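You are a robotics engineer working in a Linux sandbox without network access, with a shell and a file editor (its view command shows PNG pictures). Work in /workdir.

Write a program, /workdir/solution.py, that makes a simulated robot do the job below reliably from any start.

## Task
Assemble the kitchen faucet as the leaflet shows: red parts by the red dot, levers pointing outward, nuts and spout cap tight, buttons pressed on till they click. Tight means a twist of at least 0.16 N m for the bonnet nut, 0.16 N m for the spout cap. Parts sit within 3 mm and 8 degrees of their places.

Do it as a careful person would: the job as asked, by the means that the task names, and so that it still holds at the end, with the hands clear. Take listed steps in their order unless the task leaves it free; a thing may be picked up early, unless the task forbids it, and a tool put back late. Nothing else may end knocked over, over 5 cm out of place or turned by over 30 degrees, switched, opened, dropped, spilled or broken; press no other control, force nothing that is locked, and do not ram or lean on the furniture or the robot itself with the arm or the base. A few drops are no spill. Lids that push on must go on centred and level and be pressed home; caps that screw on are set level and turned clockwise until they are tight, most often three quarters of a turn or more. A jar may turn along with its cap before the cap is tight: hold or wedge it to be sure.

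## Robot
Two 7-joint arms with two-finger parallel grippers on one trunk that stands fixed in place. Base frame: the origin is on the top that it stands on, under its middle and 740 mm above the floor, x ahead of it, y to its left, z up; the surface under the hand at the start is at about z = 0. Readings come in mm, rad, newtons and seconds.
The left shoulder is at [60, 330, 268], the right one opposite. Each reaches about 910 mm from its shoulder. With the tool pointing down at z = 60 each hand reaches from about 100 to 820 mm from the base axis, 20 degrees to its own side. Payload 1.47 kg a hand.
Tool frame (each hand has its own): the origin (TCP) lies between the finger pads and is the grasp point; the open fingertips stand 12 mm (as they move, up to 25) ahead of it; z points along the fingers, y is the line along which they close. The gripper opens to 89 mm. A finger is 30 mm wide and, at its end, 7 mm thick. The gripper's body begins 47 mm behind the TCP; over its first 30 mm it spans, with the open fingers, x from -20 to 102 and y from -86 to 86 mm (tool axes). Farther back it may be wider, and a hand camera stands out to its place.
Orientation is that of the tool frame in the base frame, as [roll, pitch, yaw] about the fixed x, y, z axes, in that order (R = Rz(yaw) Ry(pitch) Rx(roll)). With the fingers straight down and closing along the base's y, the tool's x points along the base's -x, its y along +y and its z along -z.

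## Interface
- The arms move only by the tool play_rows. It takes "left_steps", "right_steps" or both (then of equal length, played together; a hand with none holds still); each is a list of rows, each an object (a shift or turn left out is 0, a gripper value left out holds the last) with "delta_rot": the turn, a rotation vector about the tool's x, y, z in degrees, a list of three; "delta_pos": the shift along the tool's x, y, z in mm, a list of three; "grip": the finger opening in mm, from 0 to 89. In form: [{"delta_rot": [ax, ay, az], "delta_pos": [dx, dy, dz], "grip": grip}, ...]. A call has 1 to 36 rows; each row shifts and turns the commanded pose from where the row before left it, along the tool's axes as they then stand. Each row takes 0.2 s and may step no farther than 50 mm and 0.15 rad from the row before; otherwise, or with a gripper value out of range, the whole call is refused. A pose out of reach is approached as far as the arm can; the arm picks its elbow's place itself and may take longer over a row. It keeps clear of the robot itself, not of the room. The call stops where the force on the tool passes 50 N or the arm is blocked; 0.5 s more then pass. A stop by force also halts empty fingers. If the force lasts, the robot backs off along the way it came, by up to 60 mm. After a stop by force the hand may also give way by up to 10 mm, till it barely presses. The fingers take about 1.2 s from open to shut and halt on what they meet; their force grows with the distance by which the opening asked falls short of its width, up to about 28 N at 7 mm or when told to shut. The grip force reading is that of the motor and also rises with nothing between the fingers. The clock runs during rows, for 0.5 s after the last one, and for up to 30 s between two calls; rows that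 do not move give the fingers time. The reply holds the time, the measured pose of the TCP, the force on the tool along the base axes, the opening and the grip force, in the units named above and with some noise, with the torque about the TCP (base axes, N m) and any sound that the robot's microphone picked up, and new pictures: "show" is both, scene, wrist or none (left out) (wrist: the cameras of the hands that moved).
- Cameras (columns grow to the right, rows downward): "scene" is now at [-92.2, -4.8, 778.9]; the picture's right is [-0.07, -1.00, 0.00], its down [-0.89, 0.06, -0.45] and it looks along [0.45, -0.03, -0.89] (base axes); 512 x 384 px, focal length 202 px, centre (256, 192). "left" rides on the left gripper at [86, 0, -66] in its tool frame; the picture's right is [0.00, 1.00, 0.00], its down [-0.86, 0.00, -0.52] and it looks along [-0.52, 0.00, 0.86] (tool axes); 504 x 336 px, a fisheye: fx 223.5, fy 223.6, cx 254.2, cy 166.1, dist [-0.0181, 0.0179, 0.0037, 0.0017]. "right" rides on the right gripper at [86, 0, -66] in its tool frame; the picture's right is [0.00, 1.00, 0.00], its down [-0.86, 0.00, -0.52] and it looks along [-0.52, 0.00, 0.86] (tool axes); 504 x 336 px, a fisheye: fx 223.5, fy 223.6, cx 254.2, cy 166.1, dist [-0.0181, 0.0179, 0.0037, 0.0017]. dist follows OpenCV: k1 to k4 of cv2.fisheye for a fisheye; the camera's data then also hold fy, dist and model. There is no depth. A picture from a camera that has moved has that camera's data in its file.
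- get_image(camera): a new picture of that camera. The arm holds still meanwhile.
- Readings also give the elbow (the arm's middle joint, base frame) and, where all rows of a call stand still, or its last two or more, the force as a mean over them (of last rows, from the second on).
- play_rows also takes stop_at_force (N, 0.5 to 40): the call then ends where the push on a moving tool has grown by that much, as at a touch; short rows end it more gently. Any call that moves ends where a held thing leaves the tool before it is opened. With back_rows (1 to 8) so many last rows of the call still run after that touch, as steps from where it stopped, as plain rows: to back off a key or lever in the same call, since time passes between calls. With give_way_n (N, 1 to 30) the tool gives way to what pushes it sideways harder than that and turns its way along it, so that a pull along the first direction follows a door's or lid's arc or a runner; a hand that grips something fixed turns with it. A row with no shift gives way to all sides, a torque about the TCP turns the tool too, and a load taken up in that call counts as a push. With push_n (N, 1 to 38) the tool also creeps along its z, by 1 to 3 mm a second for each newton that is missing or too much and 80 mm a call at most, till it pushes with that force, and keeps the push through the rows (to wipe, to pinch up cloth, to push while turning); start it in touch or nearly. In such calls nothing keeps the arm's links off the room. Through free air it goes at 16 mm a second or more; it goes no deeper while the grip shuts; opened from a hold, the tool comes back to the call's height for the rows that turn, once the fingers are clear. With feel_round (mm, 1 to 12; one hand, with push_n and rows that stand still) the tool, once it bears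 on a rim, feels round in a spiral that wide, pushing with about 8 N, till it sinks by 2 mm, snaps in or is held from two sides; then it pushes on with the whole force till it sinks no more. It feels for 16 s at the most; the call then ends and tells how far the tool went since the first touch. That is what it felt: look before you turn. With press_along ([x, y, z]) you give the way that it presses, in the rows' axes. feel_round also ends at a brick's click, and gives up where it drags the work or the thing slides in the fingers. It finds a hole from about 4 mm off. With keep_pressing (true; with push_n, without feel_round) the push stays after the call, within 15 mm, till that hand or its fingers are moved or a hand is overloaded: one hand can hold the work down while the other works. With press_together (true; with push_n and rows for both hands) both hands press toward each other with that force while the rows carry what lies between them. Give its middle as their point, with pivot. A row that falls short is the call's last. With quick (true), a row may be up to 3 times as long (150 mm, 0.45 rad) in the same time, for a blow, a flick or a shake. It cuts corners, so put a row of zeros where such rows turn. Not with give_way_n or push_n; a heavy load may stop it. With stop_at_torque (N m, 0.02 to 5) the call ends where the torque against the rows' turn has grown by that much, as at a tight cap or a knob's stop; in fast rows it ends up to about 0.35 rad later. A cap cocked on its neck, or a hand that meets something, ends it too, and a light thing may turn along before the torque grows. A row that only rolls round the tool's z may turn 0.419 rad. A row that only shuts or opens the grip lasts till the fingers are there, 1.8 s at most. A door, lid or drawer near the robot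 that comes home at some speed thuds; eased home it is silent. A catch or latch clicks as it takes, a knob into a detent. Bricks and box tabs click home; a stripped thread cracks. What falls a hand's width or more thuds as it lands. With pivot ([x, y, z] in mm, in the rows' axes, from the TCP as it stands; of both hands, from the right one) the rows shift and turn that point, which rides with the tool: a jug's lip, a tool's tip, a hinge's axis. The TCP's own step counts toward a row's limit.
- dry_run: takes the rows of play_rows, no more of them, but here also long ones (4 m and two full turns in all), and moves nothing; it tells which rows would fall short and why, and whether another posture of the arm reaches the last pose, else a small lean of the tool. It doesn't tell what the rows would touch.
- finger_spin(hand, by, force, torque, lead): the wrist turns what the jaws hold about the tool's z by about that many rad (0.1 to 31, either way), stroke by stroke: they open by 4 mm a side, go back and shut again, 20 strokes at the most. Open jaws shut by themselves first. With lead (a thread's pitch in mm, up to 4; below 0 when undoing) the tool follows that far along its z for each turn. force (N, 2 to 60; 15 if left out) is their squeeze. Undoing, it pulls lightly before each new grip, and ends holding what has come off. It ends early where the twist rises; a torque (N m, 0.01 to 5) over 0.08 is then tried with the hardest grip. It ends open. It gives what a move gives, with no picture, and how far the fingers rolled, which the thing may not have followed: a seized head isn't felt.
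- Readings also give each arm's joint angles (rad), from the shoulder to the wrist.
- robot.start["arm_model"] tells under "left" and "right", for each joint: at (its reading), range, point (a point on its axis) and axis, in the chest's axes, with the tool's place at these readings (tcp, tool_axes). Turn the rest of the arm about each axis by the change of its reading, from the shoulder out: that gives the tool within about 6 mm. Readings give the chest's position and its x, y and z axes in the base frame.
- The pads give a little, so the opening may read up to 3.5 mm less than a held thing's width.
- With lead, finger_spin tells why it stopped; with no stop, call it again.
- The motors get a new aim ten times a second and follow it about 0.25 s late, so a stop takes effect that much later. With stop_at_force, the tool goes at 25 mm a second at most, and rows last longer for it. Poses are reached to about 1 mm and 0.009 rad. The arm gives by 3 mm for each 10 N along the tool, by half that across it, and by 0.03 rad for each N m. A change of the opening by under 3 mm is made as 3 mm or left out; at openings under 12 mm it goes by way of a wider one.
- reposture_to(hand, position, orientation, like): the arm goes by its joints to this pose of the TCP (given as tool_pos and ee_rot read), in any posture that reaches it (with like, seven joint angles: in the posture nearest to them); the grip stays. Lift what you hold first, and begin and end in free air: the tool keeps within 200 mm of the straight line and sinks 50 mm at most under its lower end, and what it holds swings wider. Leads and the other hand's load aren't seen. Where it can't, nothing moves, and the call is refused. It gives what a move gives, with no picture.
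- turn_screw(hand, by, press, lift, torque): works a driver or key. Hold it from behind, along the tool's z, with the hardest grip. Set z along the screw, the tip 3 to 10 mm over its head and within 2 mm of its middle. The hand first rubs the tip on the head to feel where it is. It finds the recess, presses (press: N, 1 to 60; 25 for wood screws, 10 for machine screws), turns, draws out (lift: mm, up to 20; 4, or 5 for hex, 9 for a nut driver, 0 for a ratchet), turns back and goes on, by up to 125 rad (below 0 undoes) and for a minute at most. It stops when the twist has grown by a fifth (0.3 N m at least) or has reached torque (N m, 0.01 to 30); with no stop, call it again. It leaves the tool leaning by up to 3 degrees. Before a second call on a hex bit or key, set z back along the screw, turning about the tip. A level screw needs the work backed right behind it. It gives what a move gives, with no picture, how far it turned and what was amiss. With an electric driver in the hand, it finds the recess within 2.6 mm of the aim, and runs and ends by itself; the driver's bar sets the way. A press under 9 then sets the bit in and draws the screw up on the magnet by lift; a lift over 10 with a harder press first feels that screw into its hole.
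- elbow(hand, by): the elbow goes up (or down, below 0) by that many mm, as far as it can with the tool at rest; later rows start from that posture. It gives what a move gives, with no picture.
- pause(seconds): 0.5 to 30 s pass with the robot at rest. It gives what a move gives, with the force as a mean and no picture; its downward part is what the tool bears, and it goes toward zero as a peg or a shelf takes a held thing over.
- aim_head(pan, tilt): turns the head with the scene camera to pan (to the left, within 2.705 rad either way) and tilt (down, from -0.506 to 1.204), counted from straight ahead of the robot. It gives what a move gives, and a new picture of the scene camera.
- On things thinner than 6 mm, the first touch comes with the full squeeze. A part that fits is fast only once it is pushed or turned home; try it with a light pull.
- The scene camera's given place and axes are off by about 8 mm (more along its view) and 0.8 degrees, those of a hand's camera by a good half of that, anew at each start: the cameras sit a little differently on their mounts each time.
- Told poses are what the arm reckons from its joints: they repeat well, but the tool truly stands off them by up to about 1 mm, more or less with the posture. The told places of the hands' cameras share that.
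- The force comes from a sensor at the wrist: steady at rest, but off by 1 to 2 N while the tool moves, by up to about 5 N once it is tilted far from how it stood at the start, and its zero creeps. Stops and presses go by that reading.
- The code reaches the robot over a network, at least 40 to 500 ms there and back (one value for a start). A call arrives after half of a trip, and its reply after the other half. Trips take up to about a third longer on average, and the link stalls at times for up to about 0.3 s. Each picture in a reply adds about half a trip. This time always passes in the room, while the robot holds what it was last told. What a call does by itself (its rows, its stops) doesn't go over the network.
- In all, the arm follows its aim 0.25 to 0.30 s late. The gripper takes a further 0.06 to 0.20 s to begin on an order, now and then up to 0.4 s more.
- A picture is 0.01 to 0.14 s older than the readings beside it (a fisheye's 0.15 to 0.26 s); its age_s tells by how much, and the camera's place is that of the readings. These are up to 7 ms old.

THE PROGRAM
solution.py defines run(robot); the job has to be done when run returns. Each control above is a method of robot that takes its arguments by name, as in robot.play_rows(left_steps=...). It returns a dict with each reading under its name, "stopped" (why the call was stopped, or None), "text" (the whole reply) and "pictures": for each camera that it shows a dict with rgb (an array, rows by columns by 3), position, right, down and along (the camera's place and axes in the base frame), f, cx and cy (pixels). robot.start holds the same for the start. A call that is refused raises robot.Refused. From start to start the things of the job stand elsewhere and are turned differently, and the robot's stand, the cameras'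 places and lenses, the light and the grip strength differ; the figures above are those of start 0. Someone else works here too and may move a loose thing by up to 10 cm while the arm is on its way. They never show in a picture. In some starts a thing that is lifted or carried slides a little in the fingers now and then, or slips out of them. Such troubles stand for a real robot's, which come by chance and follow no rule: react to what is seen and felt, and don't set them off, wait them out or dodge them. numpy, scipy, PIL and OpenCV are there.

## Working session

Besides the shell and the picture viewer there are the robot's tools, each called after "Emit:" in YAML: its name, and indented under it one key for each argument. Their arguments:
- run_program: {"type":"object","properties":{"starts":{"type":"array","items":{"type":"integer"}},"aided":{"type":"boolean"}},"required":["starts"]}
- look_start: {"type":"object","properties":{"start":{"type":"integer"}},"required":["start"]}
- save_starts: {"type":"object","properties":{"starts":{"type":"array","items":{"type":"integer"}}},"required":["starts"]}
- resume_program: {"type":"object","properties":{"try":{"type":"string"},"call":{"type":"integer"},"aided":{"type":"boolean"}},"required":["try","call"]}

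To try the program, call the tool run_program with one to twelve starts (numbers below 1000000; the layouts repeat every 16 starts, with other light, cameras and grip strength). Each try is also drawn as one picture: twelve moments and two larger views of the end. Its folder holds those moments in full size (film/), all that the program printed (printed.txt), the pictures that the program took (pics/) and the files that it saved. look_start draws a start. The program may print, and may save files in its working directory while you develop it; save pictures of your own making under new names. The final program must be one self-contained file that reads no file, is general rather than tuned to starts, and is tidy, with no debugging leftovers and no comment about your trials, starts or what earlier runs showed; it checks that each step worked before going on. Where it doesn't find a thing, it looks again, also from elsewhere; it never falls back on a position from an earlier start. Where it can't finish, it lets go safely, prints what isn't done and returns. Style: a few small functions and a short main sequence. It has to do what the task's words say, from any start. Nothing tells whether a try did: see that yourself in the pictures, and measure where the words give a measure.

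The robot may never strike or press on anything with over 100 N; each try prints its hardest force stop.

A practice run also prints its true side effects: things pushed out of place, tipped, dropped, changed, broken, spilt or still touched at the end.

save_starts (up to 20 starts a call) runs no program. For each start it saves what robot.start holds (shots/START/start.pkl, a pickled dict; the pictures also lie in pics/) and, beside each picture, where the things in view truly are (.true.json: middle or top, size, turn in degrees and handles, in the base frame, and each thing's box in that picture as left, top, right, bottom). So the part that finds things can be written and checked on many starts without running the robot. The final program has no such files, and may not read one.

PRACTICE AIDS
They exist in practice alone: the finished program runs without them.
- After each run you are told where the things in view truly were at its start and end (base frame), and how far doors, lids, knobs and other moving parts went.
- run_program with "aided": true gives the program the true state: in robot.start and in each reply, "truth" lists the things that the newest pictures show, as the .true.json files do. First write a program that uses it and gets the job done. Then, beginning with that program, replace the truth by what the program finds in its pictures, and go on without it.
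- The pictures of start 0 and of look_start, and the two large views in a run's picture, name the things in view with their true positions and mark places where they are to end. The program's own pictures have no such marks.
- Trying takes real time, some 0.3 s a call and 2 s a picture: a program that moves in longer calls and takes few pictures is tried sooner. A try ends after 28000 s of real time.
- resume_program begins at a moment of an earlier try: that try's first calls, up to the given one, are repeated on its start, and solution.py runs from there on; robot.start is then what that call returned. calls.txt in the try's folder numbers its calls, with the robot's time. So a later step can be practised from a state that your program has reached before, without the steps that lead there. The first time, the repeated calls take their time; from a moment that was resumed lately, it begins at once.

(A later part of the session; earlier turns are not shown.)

```bash
cd /workdir/dev; wc -l p?_*.py; cat mk.sh; cat p1*.py p2*.py
```

```text
  155 p1_geo.py
  178 p2_view.py
  131 p3_things.py
  118 p4_find.py
  210 p5_arm.py
  318 p6_bench.py
  250 p7_take.py
  244 p8_fit.py
 1604 total
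#!/bin/bash
cd /workdir
python3 - "$1" <<'P'
import glob,sys
s='\n\n\n'.join(open(f).read().strip('\n') for f in sorted(glob.glob('dev/p[1-8]_*.py')))+'\n'
open('solution.py','w').write(s if sys.argv[1]=='final' else s+open('dev/suffix.py').read())
P
python3 -c "exec(open('solution.py').read())" && wc solution.py
"""Assembles the kitchen faucet: finds the parts with the hand cameras and fits them in the leaflet's order."""
from collections import namedtuple
from copy import copy
from functools import lru_cache
from heapq import heappop, heappush
from itertools import islice, product

import cv2
import numpy as np
from scipy.ndimage import maximum_filter1d
from scipy.optimize import least_squares
from scipy.spatial import cKDTree
from scipy.spatial.transform import Rotation

# ---------------------------------------------------------------- poses (4 x 4, mm and degrees)


def shift(x=0.0, y=0.0, z=0.0):
    T = np.eye(4)
    T[:3, 3] = x, y, z
    return T


def twist(v):
    """Poses from [shift, rotation vector] in the last axis of v."""
    v = np.asarray(v, float)
    T = np.zeros(v.shape[:-1] + (4, 4))
    T[..., :3, :3] = Rotation.from_rotvec(v[..., 3:], degrees=True).as_matrix()
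    T[..., :3, 3], T[..., 3, 3] = v[..., :3], 1
    return T


def turn(x=0.0, y=0.0, z=0.0):
    return twist([0, 0, 0, x, y, z])


def untwist(T):
    return np.r_[T[:3, 3], Rotation.from_matrix(T[:3, :3]).as_rotvec(degrees=True)]


def apply(T, points):
    return points @ np.swapaxes(T[..., :3, :3], -1, -2) + T[..., None, :3, 3]


def place_of(T, point):
    return T[:3, :3] @ point + T[:3, 3]


def unit(v):
    return v / (np.linalg.norm(v, axis=-1, keepdims=True) + 1e-9)


def heading(v):
    return np.degrees(np.arctan2(v[1], v[0]))


def lean_of(axis):
    """The angle between an axis and the vertical."""
    return np.degrees(np.arccos(np.clip(axis[2], -1, 1)))


inv, norm = np.linalg.inv, np.linalg.norm
RANDOM = np.random.default_rng(0)
CROWDED = 1.3

# ---------------------------------------------------------------- shapes


def polygon(count):
    a = (np.arange(count) + 0.5) * 2 * np.pi / count
    return np.c_[np.cos(a), np.sin(a)]


ROUND, SQUARE, HEXAGON = polygon(24), polygon(4) * 2 ** 0.5, polygon(6) / 0.75 ** 0.5


def loft(colour, profile, section=ROUND, slot=0.0, at=np.eye(4)):
    """A surface through rings of (radius, height) with that cross section, drawn apart along y by slot."""
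    rings = [np.c_[r * section + [0, slot] * np.sign(section), np.full(len(section), z)] for r, z in profile]
    return colour, apply(at, np.array(rings))


def rod(colour, radius, z0, z1, **form):
    return loft(colour, [(0, z0), (radius, z0), (radius, z1), (0, z1)], **form)


def box(colour, x0, x1, y0, y1, z0, z1, at=np.eye(4)):
    middle = at @ shift((x0 + x1) / 2, (y0 + y1) / 2)
    return rod(colour, (x1 - x0) / 2, z0, z1, section=SQUARE * [1, (y1 - y0) / (x1 - x0)], at=middle)


def edge_samples(rings, spacing):
    """Points along a loft's edges, each with its direction and the normals of both faces."""
    ahead = np.roll(rings, -1, 1)
    normal = unit(np.cross(ahead[:-1] - rings[1:], ahead[1:] - rings[:-1]))
    padded = np.concatenate([normal[:1], normal, normal[-1:]])
    hoops = np.stack([rings, ahead, padded[:-1], padded[1:]], 2)
    ribs = np.stack([rings[:-1], rings[1:], normal, np.roll(normal, 1, 1)], 2)
    for a, b, left, right in np.concatenate([hoops, ribs]).reshape(-1, 4, 3):
        count = int(np.ceil(norm(b - a) / spacing - 0.05)) if left @ right < 0.9999 else 0
        for f in (np.arange(count) + 0.5) / max(count, 1):
            yield a + f * (b - a), unit(b - a), left, right


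class Shape:
    """A thing's surface: as coloured triangles, as the edges that a camera may see, and as points to keep off."""

    def __init__(self, *lofts, spacing=2.0):
        faces, colours = [], []
        for colour, rings in lofts:
            ahead = np.roll(rings, -1, 1)
            for corners in (rings[:-1], ahead[:-1], ahead[1:]), (rings[:-1], ahead[1:], rings[1:]):
                faces += list(np.stack(corners, 2).reshape(-1, 3, 3))
            colours += [colour] * (len(faces) - len(colours))
        faces = np.array(faces)
        area = norm(np.cross(faces[:, 1] - faces[:, 0], faces[:, 2] - faces[:, 0]), axis=1) / 2
        self.faces, self.colours, self.area = faces[area > 0.01], np.array(colours)[area > 0.01], area[area > 0.01]
        self.edges = np.array([e for _, rings in lofts for e in edge_samples(rings, spacing)])
        picked = np.searchsorted(np.cumsum(area), np.arange(1, area.sum(), 4 * spacing ** 2))
        inside = np.einsum('ij,ijk->ik', RANDOM.dirichlet([1, 1, 1], len(picked)), faces[picked])
        self.points = np.concatenate([self.edges[:, 0], inside])
        self.middle = (self.points.min(0) + self.points.max(0)) / 2

    def joined(self, other, T):
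        """This shape with the other one added at T."""
        whole, edges = copy(self), other.edges @ T[:3, :3].T
        edges[:, 0] += T[:3, 3]
        for name, more in dict(faces=apply(T, other.faces), points=apply(T, other.points), edges=edges,
                               colours=other.colours, area=other.area).items():
            setattr(whole, name, np.concatenate([getattr(self, name), more]))
        return whole

    def outline(self, eye, others=()):
        """The silhouette and crease points seen from eye, with their directions; thinned where they crowd together."""
        point, _, left, right = self.edges.transpose(1, 0, 2)
        a, b = ((eye - point) * left).sum(1) > 0, ((eye - point) * right).sum(1) > 0
        edges = self.edges[(a != b) | (a & ((left * right).sum(1) < 0.6))]
        lifted = edges[:, 0] + 0.15 * unit(edges[:, 2] + edges[:, 3])
        edges = edges[~hidden(eye, lifted, np.concatenate([self.faces, *others]))]
        keep = np.ones(len(edges), bool)
        for i, j in sorted(cKDTree(unit(edges[:, 0] - eye) * norm(self.middle - eye)).query_pairs(CROWDED)):
            keep[j] &= not keep[i]
        return edges[keep, :2]


def hidden(eye, points, faces):
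    """Which points lie behind one of the triangles."""
    a, b, c = (faces - eye).transpose(1, 0, 2)
    sides = np.array([np.cross(b, c), np.cross(c, a), np.cross(a, b)])
    volume, rays = (a * sides[0]).sum(1), np.float32(points - eye)
    sides = np.float32(sides[:, volume < -1e-6] / volume[volume < -1e-6, None]).transpose(0, 2, 1)
    shares = (some @ sides for some in np.array_split(rays, len(rays) // 100 + 1))
    return np.concatenate([((u >= 0) & (v >= 0) & (w >= 0) & (u + v + w > 1.001)).any(1) for u, v, w in shares])


# ---------------------------------------------------------------- pictures

EYE = np.array([86, 0, -66])  # about where a hand's camera sits in the tool frame


def fingertip(gap):
    """How far the fingertips stand ahead of the tool's origin."""
    return np.sqrt(55 ** 2 - ((gap - 18) / 2) ** 2) - 29.7


def finger_faces(gap):
    """Triangles that enclose what the hand camera sees of its own gripper, in the tool frame."""
    y, tip = gap / 2, fingertip(gap)
    side = [box('', -16, 16, y - 0.7, y + 9, tip - 45, tip + 1), box('', -17, 17, y, y + 30, tip - 70, tip - 36)]
    side = Shape(*side, spacing=100).faces
    return np.concatenate([side, apply(turn(z=180), side)])


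def slope_of(rgb):
    """The change of each colour along the columns and rows, as a share of the brightness around."""
    level = 32 * (cv2.GaussianBlur(rgb.mean(2), (0, 0), 4)[..., None] + 40)
    return np.dstack([cv2.Scharr(rgb, -1, 1, 0), cv2.Scharr(rgb, -1, 0, 1)]) / level


def grain_of(slope):
    """The edges' normals as vectors at twice their angle: near 1 long on an edge, near 0 elsewhere."""
    gx, gy = slope[..., :3], slope[..., 3:]
    grain = np.dstack([(gx * gx - gy * gy).mean(2), 2 * (gx * gy).mean(2)])
    return grain / (norm(grain, axis=2, keepdims=True) + 0.025 ** 2)


class View:
    """A picture from a hand camera; mount is that camera's pose in the tool frame, and is shared by its views."""

    def __init__(self, picture, tool, mount, gap):
        self.picture, self.tool, self.mount = picture, tool, mount
        self.fingers = apply(tool, finger_faces(gap))
        self.grey = np.median(picture['rgb'][20:230, 100:400], (0, 1)) + 5

    @property
    def rgb(self):
        return cv2.GaussianBlur(np.float32(self.picture['rgb']), (0, 0), 0.7)

    @property
    @lru_cache(6)
    def slope(self):
        return slope_of(self.rgb)

    @property
    @lru_cache(10)
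    def grain(self):
        return grain_of(self.slope)

    @property
    def camera(self):
        return self.tool @ self.mount

    def pixels(self, points):
        """Where points given in the camera's frame show in the picture."""
        p = self.picture
        r = norm(points[..., :2], axis=-1) + 1e-9
        a = np.arctan2(r, points[..., 2])
        a = a * np.polyval([*p['dist'][::-1], 1], a * a)
        return points[..., :2] * (a / r)[..., None] * [p['f'], p['fy']] + [p['cx'], p['cy']]

    def project(self, T, points):
        return self.pixels(apply(inv(self.camera) @ T, points))

    def covers(self, uv):
        u, v = uv[..., 0] - self.picture['cx'], uv[..., 1] - self.picture['cy']
        return (np.hypot(u, v) < 243) & (v > -162) & (v < 128)

    def mask(self, others=()):
        """The pixels that the fingers or the other triangles take up."""
        mask = np.zeros(self.picture['rgb'].shape[:2], np.uint8)
        faces = apply(inv(self.camera), np.concatenate([self.fingers, *others]))
        faces = faces[(faces[..., 2] > 0).any(1)]
        rims = faces[:, :, None] + (np.roll(faces, -1, 1) - faces)[:, :, None] * np.arange(6)[:, None] / 6
        for rim in np.int32(np.round(self.pixels(rims.reshape(-1, 18, 3)))):
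            cv2.fillPoly(mask, [rim], 255)
        return cv2.dilate(mask, np.ones((5, 5)))

    def showing(self, rgb):
        view = copy(self)
        view.picture = {**self.picture, 'rgb': np.uint8(rgb)}
        return view

    def without(self, things):
        """This view with the things, each given by its triangles, painted out."""
        mask = cv2.dilate(self.mask(things) & ~self.mask(), np.ones((3, 3)))
        return self.showing(cv2.inpaint(np.ascontiguousarray(self.picture['rgb']), mask, 3, cv2.INPAINT_TELEA))

    def news(self, earlier):
        """This view with only what has changed, if one of the earlier views is from the same place."""
        for view in earlier:
            if all(abs(untwist(inv(view.tool) @ self.tool)) < (4, 4, 4, 1, 1, 1)):
                now, then, near = self.rgb / self.grey, view.rgb / view.grey, np.ones((5, 5))
                changed = np.maximum(now - cv2.dilate(then, near), cv2.erode(then, near) - now).max(2) > 0.25
                share = cv2.GaussianBlur(cv2.dilate(np.float32(changed), np.ones((15, 15))), (0, 0), 3)[..., None]
                return self.showing(share * self.picture['rgb'] + (1 - share) * (self.grey - 5))
        return self

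    def outline(self, shape, T, others=()):
        """The edge points of shape at T that this picture should show, with their directions."""
        back = inv(T)
        edges = shape.outline((back @ self.camera)[:3, 3], [apply(back, f) for f in (self.fingers, *others)])
        return edges[self.covers(self.project(T, edges[:, 0]))]

    def trace(self, T, edges):
        """The pixels of edge points, and the unit normals of the edges there."""
        uv = self.project(T, edges[:, 0])
        along = unit(self.project(T, edges[:, 0] + edges[:, 1]) - uv)
        return uv, along[..., ::-1] * [1, -1]


def sample(image, uv):
    if not uv.size:
        return np.zeros(uv.shape[:-1] + image.shape[2:])
    flat = np.float32(uv).reshape(-1, uv.shape[-2] if uv.ndim > 2 else 1, 2)
    return cv2.remap(image, flat, None, cv2.INTER_LINEAR).reshape(uv.shape[:-1] + image.shape[2:])


def agreement(view, T, edges):
    """For each edge point and pose: 1 where the picture has an edge running the same way, -1 across."""
    uv, n = view.trace(T, edges)
    grain = sample(view.grain, uv)
    return grain[..., 0] * (n[..., 0] ** 2 - n[..., 1] ** 2) + grain[..., 1] * 2 * n[..., 0] * n[..., 1]


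def nearest_edges(view, T, edges, reach):
    """For each edge point: the pixel of the picture's edge close by, its normal, and a weight."""
    uv, n = view.trace(T, edges)
    steps = np.arange(-reach - 1, reach + 1.1, 0.5)
    slope = sample(view.slope, uv[:, None] + steps[:, None] * n[:, None])
    across = norm(slope[..., :3] * n[:, None, :1] + slope[..., 3:] * n[:, None, 1:], axis=-1)
    purity = (across / (norm(slope, axis=-1) + 1e-9))[:, 1:-1] ** 4
    before, here, after = across[:, :-2], across[:, 1:-1], across[:, 2:]
    merit = (here >= before) * (here > after) * purity * here / (here + 0.06)
    best = np.arange(len(uv)), (merit * np.exp(-(steps[1:-1] / reach) ** 2)).argmax(1)
    peak = steps[1:-1][best[1]] + np.clip((after - before) / (4 * abs(2 * here - before - after) + 1e-9), -0.25, 0.25)[best]
    return uv + peak[:, None] * n, n, merit[best]


def adjust(shape, views, pose_in, count, reaches=(4, 3, 2, 1.5), others=()):
    """Finds the count numbers x (each about 1 in size) with which shape at pose_in(x, view) fits the pictures."""
    x = np.zeros(count)
    for reach in reaches:
        edges = [view.outline(shape, pose_in(x, view), others) for view in views]
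        found = [nearest_edges(view, pose_in(x, view), e, reach) for view, e in zip(views, edges)]

        def misfit(x):
            miss = [(((view.project(pose_in(x, view), e[:, 0]) - uv) * n).sum(1), weight)
                    for view, e, (uv, n, weight) in zip(views, edges, found)]
            return np.concatenate([x] + [m * np.sqrt(w / (1 + abs(m) * 4 / reach) ** 1.5) for m, w in miss])

        x = least_squares(misfit, x, xtol=1e-3, ftol=1e-4, max_nfev=12).x
    return x


def refine(shape, T, views, spread, frame=None, **options):
    """The pose near T that fits best; spread says how far it may shift along and turn about the frame's axes."""
    frame = shift(*place_of(T, shape.middle)) if frame is None else frame
    free = np.diag(spread)[np.flatnonzero(spread)]

    def pose_in(x, view=None):
        return frame @ twist(x @ free) @ inv(frame) @ T

    return pose_in(adjust(shape, views, pose_in, len(free), **options))


def seek(shape, T, views, spread, frame=None, others=()):
    """Like refine, but first tries many poses up to twice the spread away."""
    frame = shift(*place_of(T, shape.middle)) if frame is None else frame
    steps = RANDOM.uniform(-2, 2, (3000, 6)) * (np.array(spread) > 0)
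    poses = frame @ twist(steps * spread) @ inv(frame) @ T
    marks = np.concatenate([agreement(view, poses, view.outline(shape, T, others)) for view in views], 1)
    best = poses[np.argmax(marks.sum(1) / (marks.shape[1] + 1) - 0.005 * (steps ** 2).sum(1))]
    return refine(shape, best, views, np.minimum(spread, 2), frame, others=others, reaches=(3, 2, 1.5))
```

```bash
cd /workdir/dev; cat p3*.py p4*.py
```

```text
# ---------------------------------------------------------------- the things of the job

SOCKET_Y, DOT = 102.0, (-16, 61.2, 62.3)
KEY = np.array([(1, 0.87), (0.63, 1.24)] * 4)[[0, 1, 1, 0] * 2] * np.sign(polygon(8))


def patch(colour, radius, z, **form):
    """A flat mark, or the mouth of a hole, on a level face."""
    return loft(colour, [(radius, z), (radius, z + 0.02), (0, z + 0.02)], **form)


def pillar(colour, radius, z0, z1, **form):
    """A rod that grows out of another face."""
    return loft(colour, [(radius + 0.3, z0), (radius, z0), (radius, z1), (0, z1)], **form)


def sleeve(colour, inner, outer, z0, z1):
    return loft(colour, [(inner, z0 + 1), (inner, z0), (outer, z0), (outer, z1), (inner, z1), (inner, z0 + 1)])


def cartridge(colour):
    return Shape(loft(colour, [(0, 0), (6.2, 0), (7.5, 2.5), (7.5, 21)], section=KEY),
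                 rod('brass', 12.1, 21, 23.7), pillar(colour, 6.9, 23.7, 36),
                 rod('brass', 3.9, 36, 51, section=SQUARE), rod('brass', 2.6, 51, 60))


def button(colour):
    return Shape(loft(colour, [(0, 0), (10.55, 0), (10.55, 10), (6, 11.8), (0, 12.6)]), patch('', 4.1, 0, at=turn(x=180)))


def valve_seat(side):
    at = shift(0, side * SOCKET_Y)
    return (pillar('brass', 13.4, 62.3, 83.6, at=at), patch('', 7.85, 83.6, section=KEY, at=at),
            patch('', 4.6, 0, at=shift(*np.multiply(DOT, [1, side, 1]))))


FAUCET = Shape(box('', -55, 55, -160, 160, 30, 46.4), *(box('', -55, 55, y, y + 24, 0, 30) for y in (-160, 136)),
               loft('', [(28, 47.5), (27.7, 47.5), (27.7, 61.3), (26.7, 62.3), (0, 62.3)], slot=102.4),
               loft('brass', [(13.65, 62.3), (13.35, 62.3), (13.35, 125.8), (7.7, 125.8), (7.7, 70), (0, 70)]),
               *valve_seat(1), *valve_seat(-1), spacing=3)
RACK = Shape(box('brass', -22, 22, -85, 85, 0, 15.8), patch('', 6.4, 15.8),
             *(patch('', 10.5, 15.8, at=shift(0, y)) for y in (-58, 58)), spacing=4)
STAND = Shape(box('brass', -35, 35, -35, 35, 0, 10.5), box('brass', -35, 15, -165, -35, 0, 10.5),
              pillar('brass', 11.3, 10.5, 47.3), box('brass', -35, -9, -161, -136, 10.5, 60), spacing=4)
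LEAFLET = Shape(box('white', 0, 0.5, -210, 210, 0, 297, at=shift(z=3.5) @ turn(y=30)), spacing=6)
TRUNK = Shape(rod('', 50, 0, 12), rod('', 38, 12, 80), box('', -100, 72, -27, 27, 80, 108),
              box('', -32, 14, -17, 17, 0, 450, at=shift(z=108) @ turn(y=-4)),
              *(loft('', [(66, 0), (66, 12), (46, 12), (46, 190), (62, 230), (62, 330), (0, 330)], at=shift(60, y))
                for y in (-330, 330)), spacing=7)


def resting(shape, R, floor=0.0):
    """The pose in which shape, turned by R, lies on the floor around the origin."""
    points = apply(R, shape.points)
    return shift(*-(points.min(0) + points.max(0))[:2] / 2, floor - points[:, 2].min()) @ R


class Handle:
    """A stretch of a part for the fingers: that wide, and between the heights in band along the z of at.

    They close along its y, turned by one of the yaws.
    """

    def __init__(self, width, band, yaws=range(0, 360, 15), at=np.eye(4)):
        self.width, self.band, self.yaws, self.at = width, band, yaws, at


class Kind:
    """A kind of part.

    handles: it is fitted by the first one; the others, and its ends, serve to pick it up when it has fallen over.
    heights: of its foot on the faucet: seated, where the fit gets close, and clear of all that it slides over.
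    least: the merit and the tint from which on it counts as seen.
    period: it looks the same after that turn about its axis (0: it is round).
    pitches: how far it may be nose down when upright; on a bare table it rests at the last one.
    reversible: it fits either way up.
    holder: how far it has to rise straight up to come free of what it may stand in.
    """

    def __init__(self, name, shape, handles, heights, least, period=0, pitches=(0,), reversible=False, holder=5):
        self.name, self.shape, self.least, self.period, self.holder = name, shape, least, period, holder
        self.height = shape.points[norm(shape.points[:, :2], axis=1) < 22, 2].max()
        self.handles = handles + [Handle(self.height, (-6, 6), (0, 180), shift(z=self.height / 2) @ turn(x=90))]
        self.width, self.rest = handles[0].width, resting(shape, turn(y=pitches[-1]))
        self.seated, self.gate, self.clear = heights
        self.upright = [turn(y=pitch) for pitch in pitches]
        rolls = (45, 76, 90, 104, 180, -45, -76, -90, -104)[:9 if period == 360 else 4 if reversible else 5]
        self.fallen = [turn(x=roll) @ turn(y=pitches[-1] * (roll == 180)) for roll in rolls]

    def rests(self, tilts, floors):
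        """For each tilt and floor: the part lying there, turned in all ways that look different."""
        step = np.clip(250 / norm(self.shape.points - self.shape.middle, axis=1).max(), 4, 12)
        return [[turn(z=yaw) @ resting(self.shape, R, floor)
                 for yaw in np.arange(0, (self.period or 1) if abs(R[2, 2]) > 0.999 else 360, step)]
                for R in tilts for floor in floors]


CARTRIDGES = {colour: Kind(colour + ' cartridge', cartridge(colour),
                           [Handle(7.8, (37.5, 51), range(0, 360, 90)), Handle(24.2, (20.5, 24.5))],
                           (62.8, 83.6, 102), (0.27, 0.12), period=180, holder=20) for colour in ('red', 'blue')}
BUTTONS = {colour: Kind(colour + ' button', button(colour), [Handle(21, (2, 11.3))], (119.5, 123, 141), (0.6, 0.6))
           for colour in ('red', 'blue')}
NUT = Kind('nut', Shape(rod('brass', 17.05, 0, 15.1, section=HEXAGON), patch('', 8.1, 15.1), patch('', 13.5, 0, at=turn(x=180))),
           [Handle(34.1, (2.5, 15.1), range(30, 360, 60)), Handle(37, (0, 15.1), range(0, 360, 60))],
           (79.5, 88, 136), (0.52, 0.55), period=60)
BELL = Kind('bell', Shape(loft('steel', [(23, 30), (24.5, 0), (25.7, 0), (24.6, 20), (23.7, 33), (18, 38), (15, 39.9),
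                                         (7.5, 39.9), (7.5, 36), (0, 36)])),
            [Handle(49.4, (15, 33)), Handle(50.5, (0, 18))], (62.3, 88, 136), (0.48, 0.75))
DIVERTER = Kind('diverter', Shape(loft('white', [(0, 0), (4.6, 0), (6.05, 2.5), (6.05, 18), (9.5, 18), (9.5, 27), (0, 27)])),
                [Handle(19, (19.3, 27))], (108.3, 125.8, 143), (0.55, 0.5))
RING = Kind('ring', Shape(sleeve('white', 14.85, 21.7, 0, 9.1)), [Handle(43.4, (2, 9.1))],
            (62.3, 125.8, 150), (0.68, 0.55), reversible=True)
TUBE = shift(z=8.5) @ turn(y=64.8)
SPOUT = Kind('spout', Shape(sleeve('steel', 13.85, 20.2, 0, 41.2), loft('steel', [(8.9, 19), (8.9, 155)], at=TUBE),
                            rod('steel', 11.85, 51.3, 84.2, at=shift(150)), rod('', 8.9, 48.9, 51.3, at=shift(150)), spacing=3),
             [Handle(40.4, (33.3, 41.2), (90, 270)), *(Handle(17.8, (s - 14, s + 14), at=TUBE) for s in (70, 95))],
             (71.5, 125.8, 150), (0.5, 0.5), period=360, pitches=(0, 8, 15, 24, 20), holder=20)
CAP = Kind('cap', Shape(loft('steel', [(15.6, 12), (15.6, 0), (20, 0), (20, 25.7), (19.1, 29.4), (12, 31), (0, 32)])),
           [Handle(40, (8, 29))], (116, 125.8, 150), (0.55, 0.75))
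LEVER = Kind('lever', Shape(rod('steel', 12.9, 0, 15.3), box('steel', 11, 64.6, -6, 6, 0.2, 9.9),
                            patch('', 4, 15.3, section=SQUARE), patch('', 5.1, 0, section=SQUARE, at=turn(x=180))),
             [Handle(26, (2, 15.3)), Handle(10, (18, 46), (90, 270), shift(z=5) @ turn(y=90)),
              Handle(12, (1, 9.9), (0, 180), shift(30)),
              *(Handle(77.5, (1, 9.9), (90, 270), turn(z=yaw) @ shift(25.85)) for yaw in (0, -6, 6))],
             (102.2, 123, 141), (0.5, 0.7), period=360)

# The leaflet's steps: a kind of part, and its place (1: by the red dot, -1: by the blue dot, 0: the middle post).
STEPS = [(CARTRIDGES['red'], 1), (CARTRIDGES['blue'], -1), (NUT, 1), (NUT, -1), (BELL, 1), (BELL, -1), (DIVERTER, 0),
         (RING, 0), (SPOUT, 0), (CAP, 0), (LEVER, 1), (LEVER, -1), (BUTTONS['red'], 1), (BUTTONS['blue'], -1)]


# ---------------------------------------------------------------- finding things


class Overhead:
    """The edges of many pictures, laid onto level planes over a patch of the table."""
    CELL, RISE, LEVELS, RAYS = 2.0, 4.0, 40, 200

    def __init__(self, views, low, high, blind=()):
        self.low, size = np.array(low), np.int32((np.subtract(high, low)) / self.CELL)
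        total = np.zeros((self.LEVELS, size[1], size[0], 3), np.float32)
        rays = np.dstack([*np.meshgrid(*[np.arange(-300, 301) / self.RAYS] * 2), -np.ones((601, 601))])
        for view in views:
            eye = view.camera[:3, 3]
            uv = view.project(shift(*eye), rays)
            weight = view.covers(uv) * (sample(view.mask(blind), uv) == 0) / norm(rays, axis=2) ** 3
            layer = np.float32(np.dstack([grain_of(slope_of(sample(view.rgb, uv))), np.ones((601, 601))]) * weight[..., None])
            for level, plane in enumerate(total):
                zoom = self.RAYS / max(eye[2] - level * self.RISE, 30)
                warp = np.c_[np.eye(2) * zoom * self.CELL, (self.low - eye[:2]) * zoom + 300]
                plane += cv2.warpAffine(layer, warp, size, flags=cv2.INTER_LINEAR | cv2.WARP_INVERSE_MAP)
        self.grain = np.array([np.int8(125 * np.array([a, b]) / (weight + 0.15)) for a, b, weight in map(cv2.split, total)])

    def match(self, edges, rest):
        """How well the edges of a thing, turned as in rest, fit at each cell."""
        point, along = apply(rest, edges[:, 0]), edges[:, 1] @ rest[:3, :3].T
        score = np.zeros(self.grain.shape[2:], np.float32)
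        rows, columns = score.shape
        cells = np.int32(np.round(point / [self.CELL, self.CELL, self.RISE]))
        for (i, j, level), angle in zip(cells, 2 * np.arctan2(along[:, 1], along[:, 0])):
            a, b = self.grain[max(level, 0), :, max(j, 0):rows + j, max(i, 0):columns + i]
            part = cv2.addWeighted(a, np.cos(angle), b, np.sin(angle), 0, dtype=cv2.CV_32F)
            score[max(-j, 0):rows - j, max(-i, 0):columns - i] -= part
        return score / (125 * len(edges) + 1)

    def peaks(self, shape, rests, count=40):
        """The best places for shape as (score, pose); the rests are one pose, turned about the vertical."""
        edges = shape.outline(inv(rests[0])[:3] @ [20, 30, 3000, 1])
        level, height = abs(edges[:, 1] @ rests[0][2, :3]) < 0.9, apply(rests[0], edges[:, 0])[:, 2]
        edges = edges[level & (height < self.RISE * (self.LEVELS - 1))]
        best, which = np.zeros(self.grain.shape[2:], np.float32), np.zeros(self.grain.shape[2:], int)
        for index, rest in enumerate(rests):
            score = self.match(edges[::len(edges) // 120 + 1], rest)
            which[score > best] = index
            best = np.maximum(best, score)
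        cells = np.argwhere((best == cv2.dilate(best, np.ones((13, 13)))) & (best > 0.05))
        cells = sorted(map(tuple, cells), key=lambda cell: -best[cell])[:count]
        return [(best[c], shift(*self.low + np.multiply(c[::-1], self.CELL)) @ rests[which[c]]) for c in cells]


def nearest_views(views, point, count):
    """The closest views in which the fingers leave the point free."""
    free = [v for v in views if v.covers(v.project(shift(*point), np.zeros((1, 3))))[0]
            and not hidden(v.camera[:3, 3], point[None], v.fingers)[0]]
    return sorted(free, key=lambda v: norm(v.camera[:3, 3] - point))[:count]


def marks(shape, T, views, others=()):
    """How well each point on the outline of shape at T shows in the views: 1 at best, about 0 by chance."""
    return np.concatenate([[]] + [agreement(v, T, v.outline(shape, T, others)).ravel() for v in views])


def merit(shape, T, views, others=()):
    points = marks(shape, T, views, others)
    return points.sum() / (len(points) + 10)


def crispness(shape, T, view, others=()):
    """How exactly the outline of shape, at its best near T, meets the picture's edges; it tells near likenesses apart."""
    T = refine(shape, T, [view], [1.5, 1.5, 0, 0, 0, 1], others=others, reaches=(4, 2.5, 1.5))
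    edges = view.outline(shape, T, others)
    uv, _, weight = nearest_edges(view, T, edges, 2)
    return weight @ np.exp(-2 * ((uv - view.project(T, edges[:, 0])) ** 2).sum(1)) / (len(edges) + 10) ** 0.85


def hues(rgb):
    """Which of the colours, given relative to the table's grey, count as each named colour."""
    warm, yellow = -np.diff(np.log(rgb + 0.15)).T
    plain = (abs(warm) < 0.22) & (abs(yellow) < 0.28)
    return {'red': warm > 0.42, 'blue': yellow < -0.15, 'steel': plain, 'white': plain & (rgb.min(1) > 1.25),
            'brass': (yellow > 0.22) & (warm < 0.7) | (rgb.min(1) > 2.2)}


def tint(shape, T, views, others=()):
    """The share of the shape's faces that show in their own colour, for the colour that shows least."""
    middle = shape.faces.mean(1)
    normal = unit(np.cross(shape.faces[:, 1] - shape.faces[:, 0], shape.faces[:, 2] - shape.faces[:, 0]))
    seen, right = np.zeros((2, len(middle)))
    for view in views:
        eye = (inv(T) @ view.camera)[:3, 3]
        uv, size = view.project(T, middle), shape.area * (normal * unit(eye - middle)).sum(1)
        cover = np.concatenate([shape.faces] + [apply(inv(T), f) for f in (view.fingers, *others)])
        size *= (size > 0) * view.covers(uv) * ~hidden(eye, middle + 0.2 * normal, cover)
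        seen += size
        for colour, shows in hues(sample(view.rgb, uv) / view.grey).items():
            right += size * shows * (shape.colours == colour)
    return min(right[shape.colours == c].sum() / (seen[shape.colours == c].sum() + 1)
               for c in set(shape.colours) - {''})


def calibrate(views, faucet):
    """Corrects the views' camera mounts by the faucet's looks; returns the faucet's pose."""
    views = [view for view in views if len(view.outline(FAUCET, faucet)) > 150]
    mounts = list({id(view.mount): view.mount for view in views}.values())

    def correction(x, mount):
        index = 3 + 6 * [m is mount for m in mounts].index(True)
        return twist(x[index:index + 6] * [3, 3, 3, 0.5, 0.5, 0.5])

    def placed(x):
        return faucet @ shift(*3 * x[:2]) @ turn(z=x[2])

    def pose_in(x, view):
        return view.camera @ inv(view.camera @ correction(x, view.mount)) @ placed(x)

    x = adjust(FAUCET, views, pose_in, 3 + 6 * len(mounts), reaches=(5, 4, 3, 2, 1.5))
    for mount in mounts:
        mount[:] = mount @ correction(x, mount)
    return placed(x)
```

```bash
cd /workdir/dev; cat p5*.py
```

```text
# ---------------------------------------------------------------- the arms

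DOWN = turn(y=180)


class Trouble(Exception):
    """A step did not go as it should."""


class Hopeless(Trouble):
    """A trouble that trying again will not mend."""


def line(a, b, step=40.0):
    """Poses on the straight way from a to b."""
    move = untwist(inv(a) @ b)
    count = int(max(norm(move[:3]) / step, norm(move[3:]) / min(step / 2, 8))) + 1
    return [a @ twist(move * (i + 1) / count) for i in range(count)]


class Arm:
    """One arm with its hand and camera; load is the part in its fingers, and held that part's pose in the tool frame."""

    def __init__(self, robot, side):
        self.robot, self.side, self.outward = robot, side, 1 if side == 'left' else -1
        self.base = shift(60, 330 * self.outward)
        self.load, self.held, self.held_gap, self.shut, self.snapped = None, None, 0.0, False, False
        self.read(robot.start)
        camera = np.eye(4)
        camera[:3] = np.transpose([robot.start['pictures'][side][key] for key in ('right', 'down', 'along', 'position')])
        self.mount = inv(self.pose) @ camera

    def read(self, reply):
        self.reply, self.gap = reply, reply[self.side + '_finger_gap']
        self.joints = np.degrees(reply[self.side + '_joint angles'])
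        self.pose = shift(*reply[self.side + '_tool_pos'])
        self.pose[:3, :3] = Rotation.from_euler('xyz', reply[self.side + '_ee_rot']).as_matrix()

    def call(self, name, **options):
        """Calls the robot; tells whether nothing stopped the arm."""
        self.read(getattr(self.robot, name)(**options))
        self.snapped |= 'heard: snap' in self.reply['text']
        if self.load:
            self.load.pose = self.pose @ self.held
            if self.gap < max(self.held_gap / 2, self.held_gap - 7):
                part, self.load = self.load, None
                raise Trouble(f'the {part.kind.name} has slipped out')
        return not self.reply['stopped']

    def rows(self, poses, **more):
        moves = [untwist(inv(a) @ b).tolist() for a, b in zip([self.pose] + poses, poses)]
        return [dict(delta_pos=move[:3], delta_rot=move[3:], **more) for move in moves]

    def play(self, poses, grip=None, **options):
        """Goes through the poses; tells whether nothing stopped the arm."""
        rows = self.rows(poses) if grip is None else self.rows(poses, grip=float(grip))
        return all((i == 0 or self.miss(poses[i - 1]) < 10)
                   and self.call('play_rows', **{self.side + '_steps': rows[i:i + 36]}, **options) for i in range(0, len(rows), 36))

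    def reaches(self, poses):
        rows = self.rows(poses[::-(len(poses) // 36 + 1)][::-1])
        return 'every row is in reach' in self.robot.dry_run(**{self.side + '_steps': rows})['text']

    def move(self, goal, step=40.0, **options):
        return self.play(line(self.pose, goal, step), **options)

    def grip(self, opening):
        self.play([self.pose], grip=np.clip(opening, 0, 89))

    def squeeze(self, width):
        """Grips with the full force, but not so far that empty fingers would stretch into the table."""
        self.shut = True
        self.grip(width - 14)

    def release(self):
        self.load = None
        if self.shut:
            self.grip(self.gap + 14.5)
        self.shut = False

    def reposture(self, goal):
        """Goes to the goal by the joints, and ends with the elbow up and the wrist in the middle of its range."""
        orientation = Rotation.from_matrix(goal[:3, :3]).as_euler('xyz')
        self.call('reposture_to', hand=self.side, position=goal[:3, 3].tolist(), orientation=orientation.tolist(),
                  like=[0, -0.4, 0, 2, 0, 1.5, 0])

    def look(self):
        self.play([self.pose], show='wrist')
        return View(self.reply['pictures'][self.side], self.pose, self.mount, self.gap)

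    def miss(self, goal):
        return norm(goal[:3, 3] - self.pose[:3, 3])

    def boxes(self, opening):
        """Boxes in the tool frame that enclose the hand and its load."""
        if not self.load:
            return hand_boxes(opening)
        points = apply(self.held, self.load.shape.points)
        return np.concatenate([hand_boxes(opening), [(points.min(0), points.max(0))]])

    def polar(self, T):
        """A tool pose about the shoulder: bearing, radius, height, lean (two numbers) and the wrist's roll."""
        place = T[:3, 3] - self.base[:3, 3]
        R = turn(z=-heading(place)) @ T
        lean = unit(np.cross([0, 0, -1], R[:3, 2])) * lean_of(-R[:3, 2])
        roll = heading((turn(*-lean) @ R @ DOWN)[:, 0]) % 360
        return np.array([heading(place), norm(place[:2]), place[2], lean[0], lean[1], roll])

    def unpolar(self, bearing, radius, height, lean_x, lean_y, roll):
        return self.base @ turn(z=bearing) @ shift(radius, 0, height) @ turn(lean_x, lean_y) @ turn(z=roll) @ DOWN

    def over(self, point, height, roll=180, radii=(0, np.inf)):
        """The tool pointing down over a point, or as near to that as the range of radii allows."""
        bearing, radius = self.polar(shift(*point))[:2]
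        return self.unpolar(bearing, np.clip(radius, *radii), height, 0, 0, roll)

    def arc(self, a, b, step=40.0):
        """Poses from a, near the present pose, to b: round the shoulder, and within the wrist's range."""
        a, b = self.polar(a), self.polar(b)
        a[5] += 360 * round((180 + self.outward * self.joints[6] - a[5]) / 360)
        d = b - a
        length = norm([np.radians(d[0]) * max(a[1], b[1]), d[1], d[2]])
        angle = abs(d[0] + d[5]) + norm(d[3:5]) + np.radians(max(norm(a[3:5]), norm(b[3:5]))) * abs(d[0])
        count = int(max(length / step, angle / min(step / 2, 8))) + 1
        return [self.unpolar(*a + d * (i + 1) / count) for i in range(count)]

    def strain(self, T):
        """How awkward a tool pose is for this arm: 0 at best, infinite if it is surely out of reach."""
        _, _, _, lean_x, lean_y, roll = self.polar(T)
        wrist = place_of(T, [0, 0, -230]) - self.base[:3, 3]
        radius, lean = norm(wrist[:2]), np.hypot(lean_x, lean_y)
        apart = norm(wrist[:2] + [0, 2 * self.base[1, 3]])
        if abs(roll - 180) > 145 or not 215 < radius < 690 or lean > 62 or abs(heading(wrist)) > 115 or apart < 215:
            return np.inf
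        return (max(0, 260 - radius) / 8 + max(0, radius - 520) / 30 + ((roll - 180) / 90) ** 2 + lean / 10
                + max(0, -self.outward * heading(wrist) - 60) / 10 + max(0, 320 - apart) / 10)


# ---------------------------------------------------------------- room for the hand


@lru_cache(100)
def hand_boxes(gap):
    """Boxes (lowest corner, highest corner) that enclose the hand, in the tool frame."""
    y, tip = gap / 2, fingertip(gap)
    finger = [((-15.5, y, tip - 8), (15.5, y + 7.5, tip)), ((-17, y, tip - 45), (17, y + 13, tip - 8)),
              ((-18, y, -36), (18, y + 30, -19)), ((-20, y, -85), (20, 56 + 0.36 * gap, -32))]
    body = [((-22, -52, -75), (22, 52, -47)), ((-37, -52, -165), (37, 52, -70)), ((-48, -48, -300), (48, 48, -160)),
            ((72, -15, -102), (111, 15, -64)), ((30, -10, -130), (90, 10, -85)), ((-57, -16, -124), (-30, 16, -78))]
    return np.array(finger + [((a[0], -b[1], a[2]), (b[0], -a[1], b[2])) for a, b in finger] + body)


def hover(tool, gap):
    """The pose behind a grasp from which the hand looks at a part and goes in."""
    return tool @ shift(z=-max(45, 70 - place_of(tool, [0, 0, fingertip(gap)])[2]))


def lowest(T, boxes):
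    """The height of the lowest corner of the boxes, with the tool at T."""
    return (boxes * T[2, :3]).min(1).sum(1).min() + T[2, 3]


def clearance(T, boxes, points, most=30):
    """The distance from the boxes, with the tool at T, to the nearest point, if that is less than most."""
    local, (low, high) = np.float32(inv(T)[:3, :3] @ points.T + inv(T)[:3, 3:]), np.float32(boxes).swapaxes(0, 1)[..., None]
    local = local.compress(((local > low.min(0) - most) & (local < high.max(0) + most)).all(0), 1)
    gaps = np.maximum(np.maximum(low - local, local - high), 0)
    return np.sqrt(np.einsum('bxn,bxn->bn', gaps, gaps).min(initial=most ** 2))


def overlap(T, boxes, points, room):
    """How far the tool at T has to rise, so that the boxes have that much room there and all the way up."""
    corners = apply(T, np.array([list(product(*box.T)) for box in boxes + [[-room], [room]]]))
    up, rise = T[2, :3] + 1e-6, 0.0
    for (low, high), least, most in zip(boxes, corners.min(1), corners.max(1)):
        x, y, z = points.T
        local = apply(inv(T), points[(x > least[0]) & (x < most[0]) & (y > least[1]) & (y < most[1]) & (z > least[2])])
        a, b = (local - low + room) / up, (local - high - room) / up
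        enter, leave = np.minimum(a, b).max(1), np.maximum(a, b).min(1)
        rise = leave[enter < leave].max(initial=rise)
    return rise


def outlet(T, boxes, points):
    """The nearest pose back along the tool's axis from which the hand can rise freely; None if there is none."""
    room = min(clearance(T, boxes, points), 10) - 2
    for pose in (T @ shift(z=-back) for back in range(0, 200, 10)):
        if clearance(pose, boxes, points) < room:
            break
        if room <= 0 or not overlap(pose, boxes, points, 0.6 * room):
            return pose
    return None


def route(arm, goal, boxes, points):
    """A way to the goal that keeps off the points, and with a load stays low; None if there is none."""
    a, b = (outlet(T, boxes, points) for T in (arm.pose, goal))
    if a is None or b is None:
        return None
    across = [a] + arm.arc(a, b, 13)
    if arm.load:
        across = [shift(z=min(a[2, 3], b[2, 3]) - T[2, 3]) @ T for T in across]
    over, under = np.transpose([(overlap(T, boxes, points, 14), lowest(T, boxes)) for T in across])
    for floor in 42 if arm.load else 65, 130, 210, 300:
        raised = [shift(z=rise) @ T for rise, T in zip(maximum_filter1d(np.maximum(over, floor - under), 7), across)]
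        stops = [arm.pose, a, *raised[:-1:3], raised[-1], b, goal]
        way = [T for leg in zip(stops, stops[1:]) for T in line(*leg)]
        if max(T[2, 3] for T in way) < 480 and arm.reaches(way):
            return way
    return None
```

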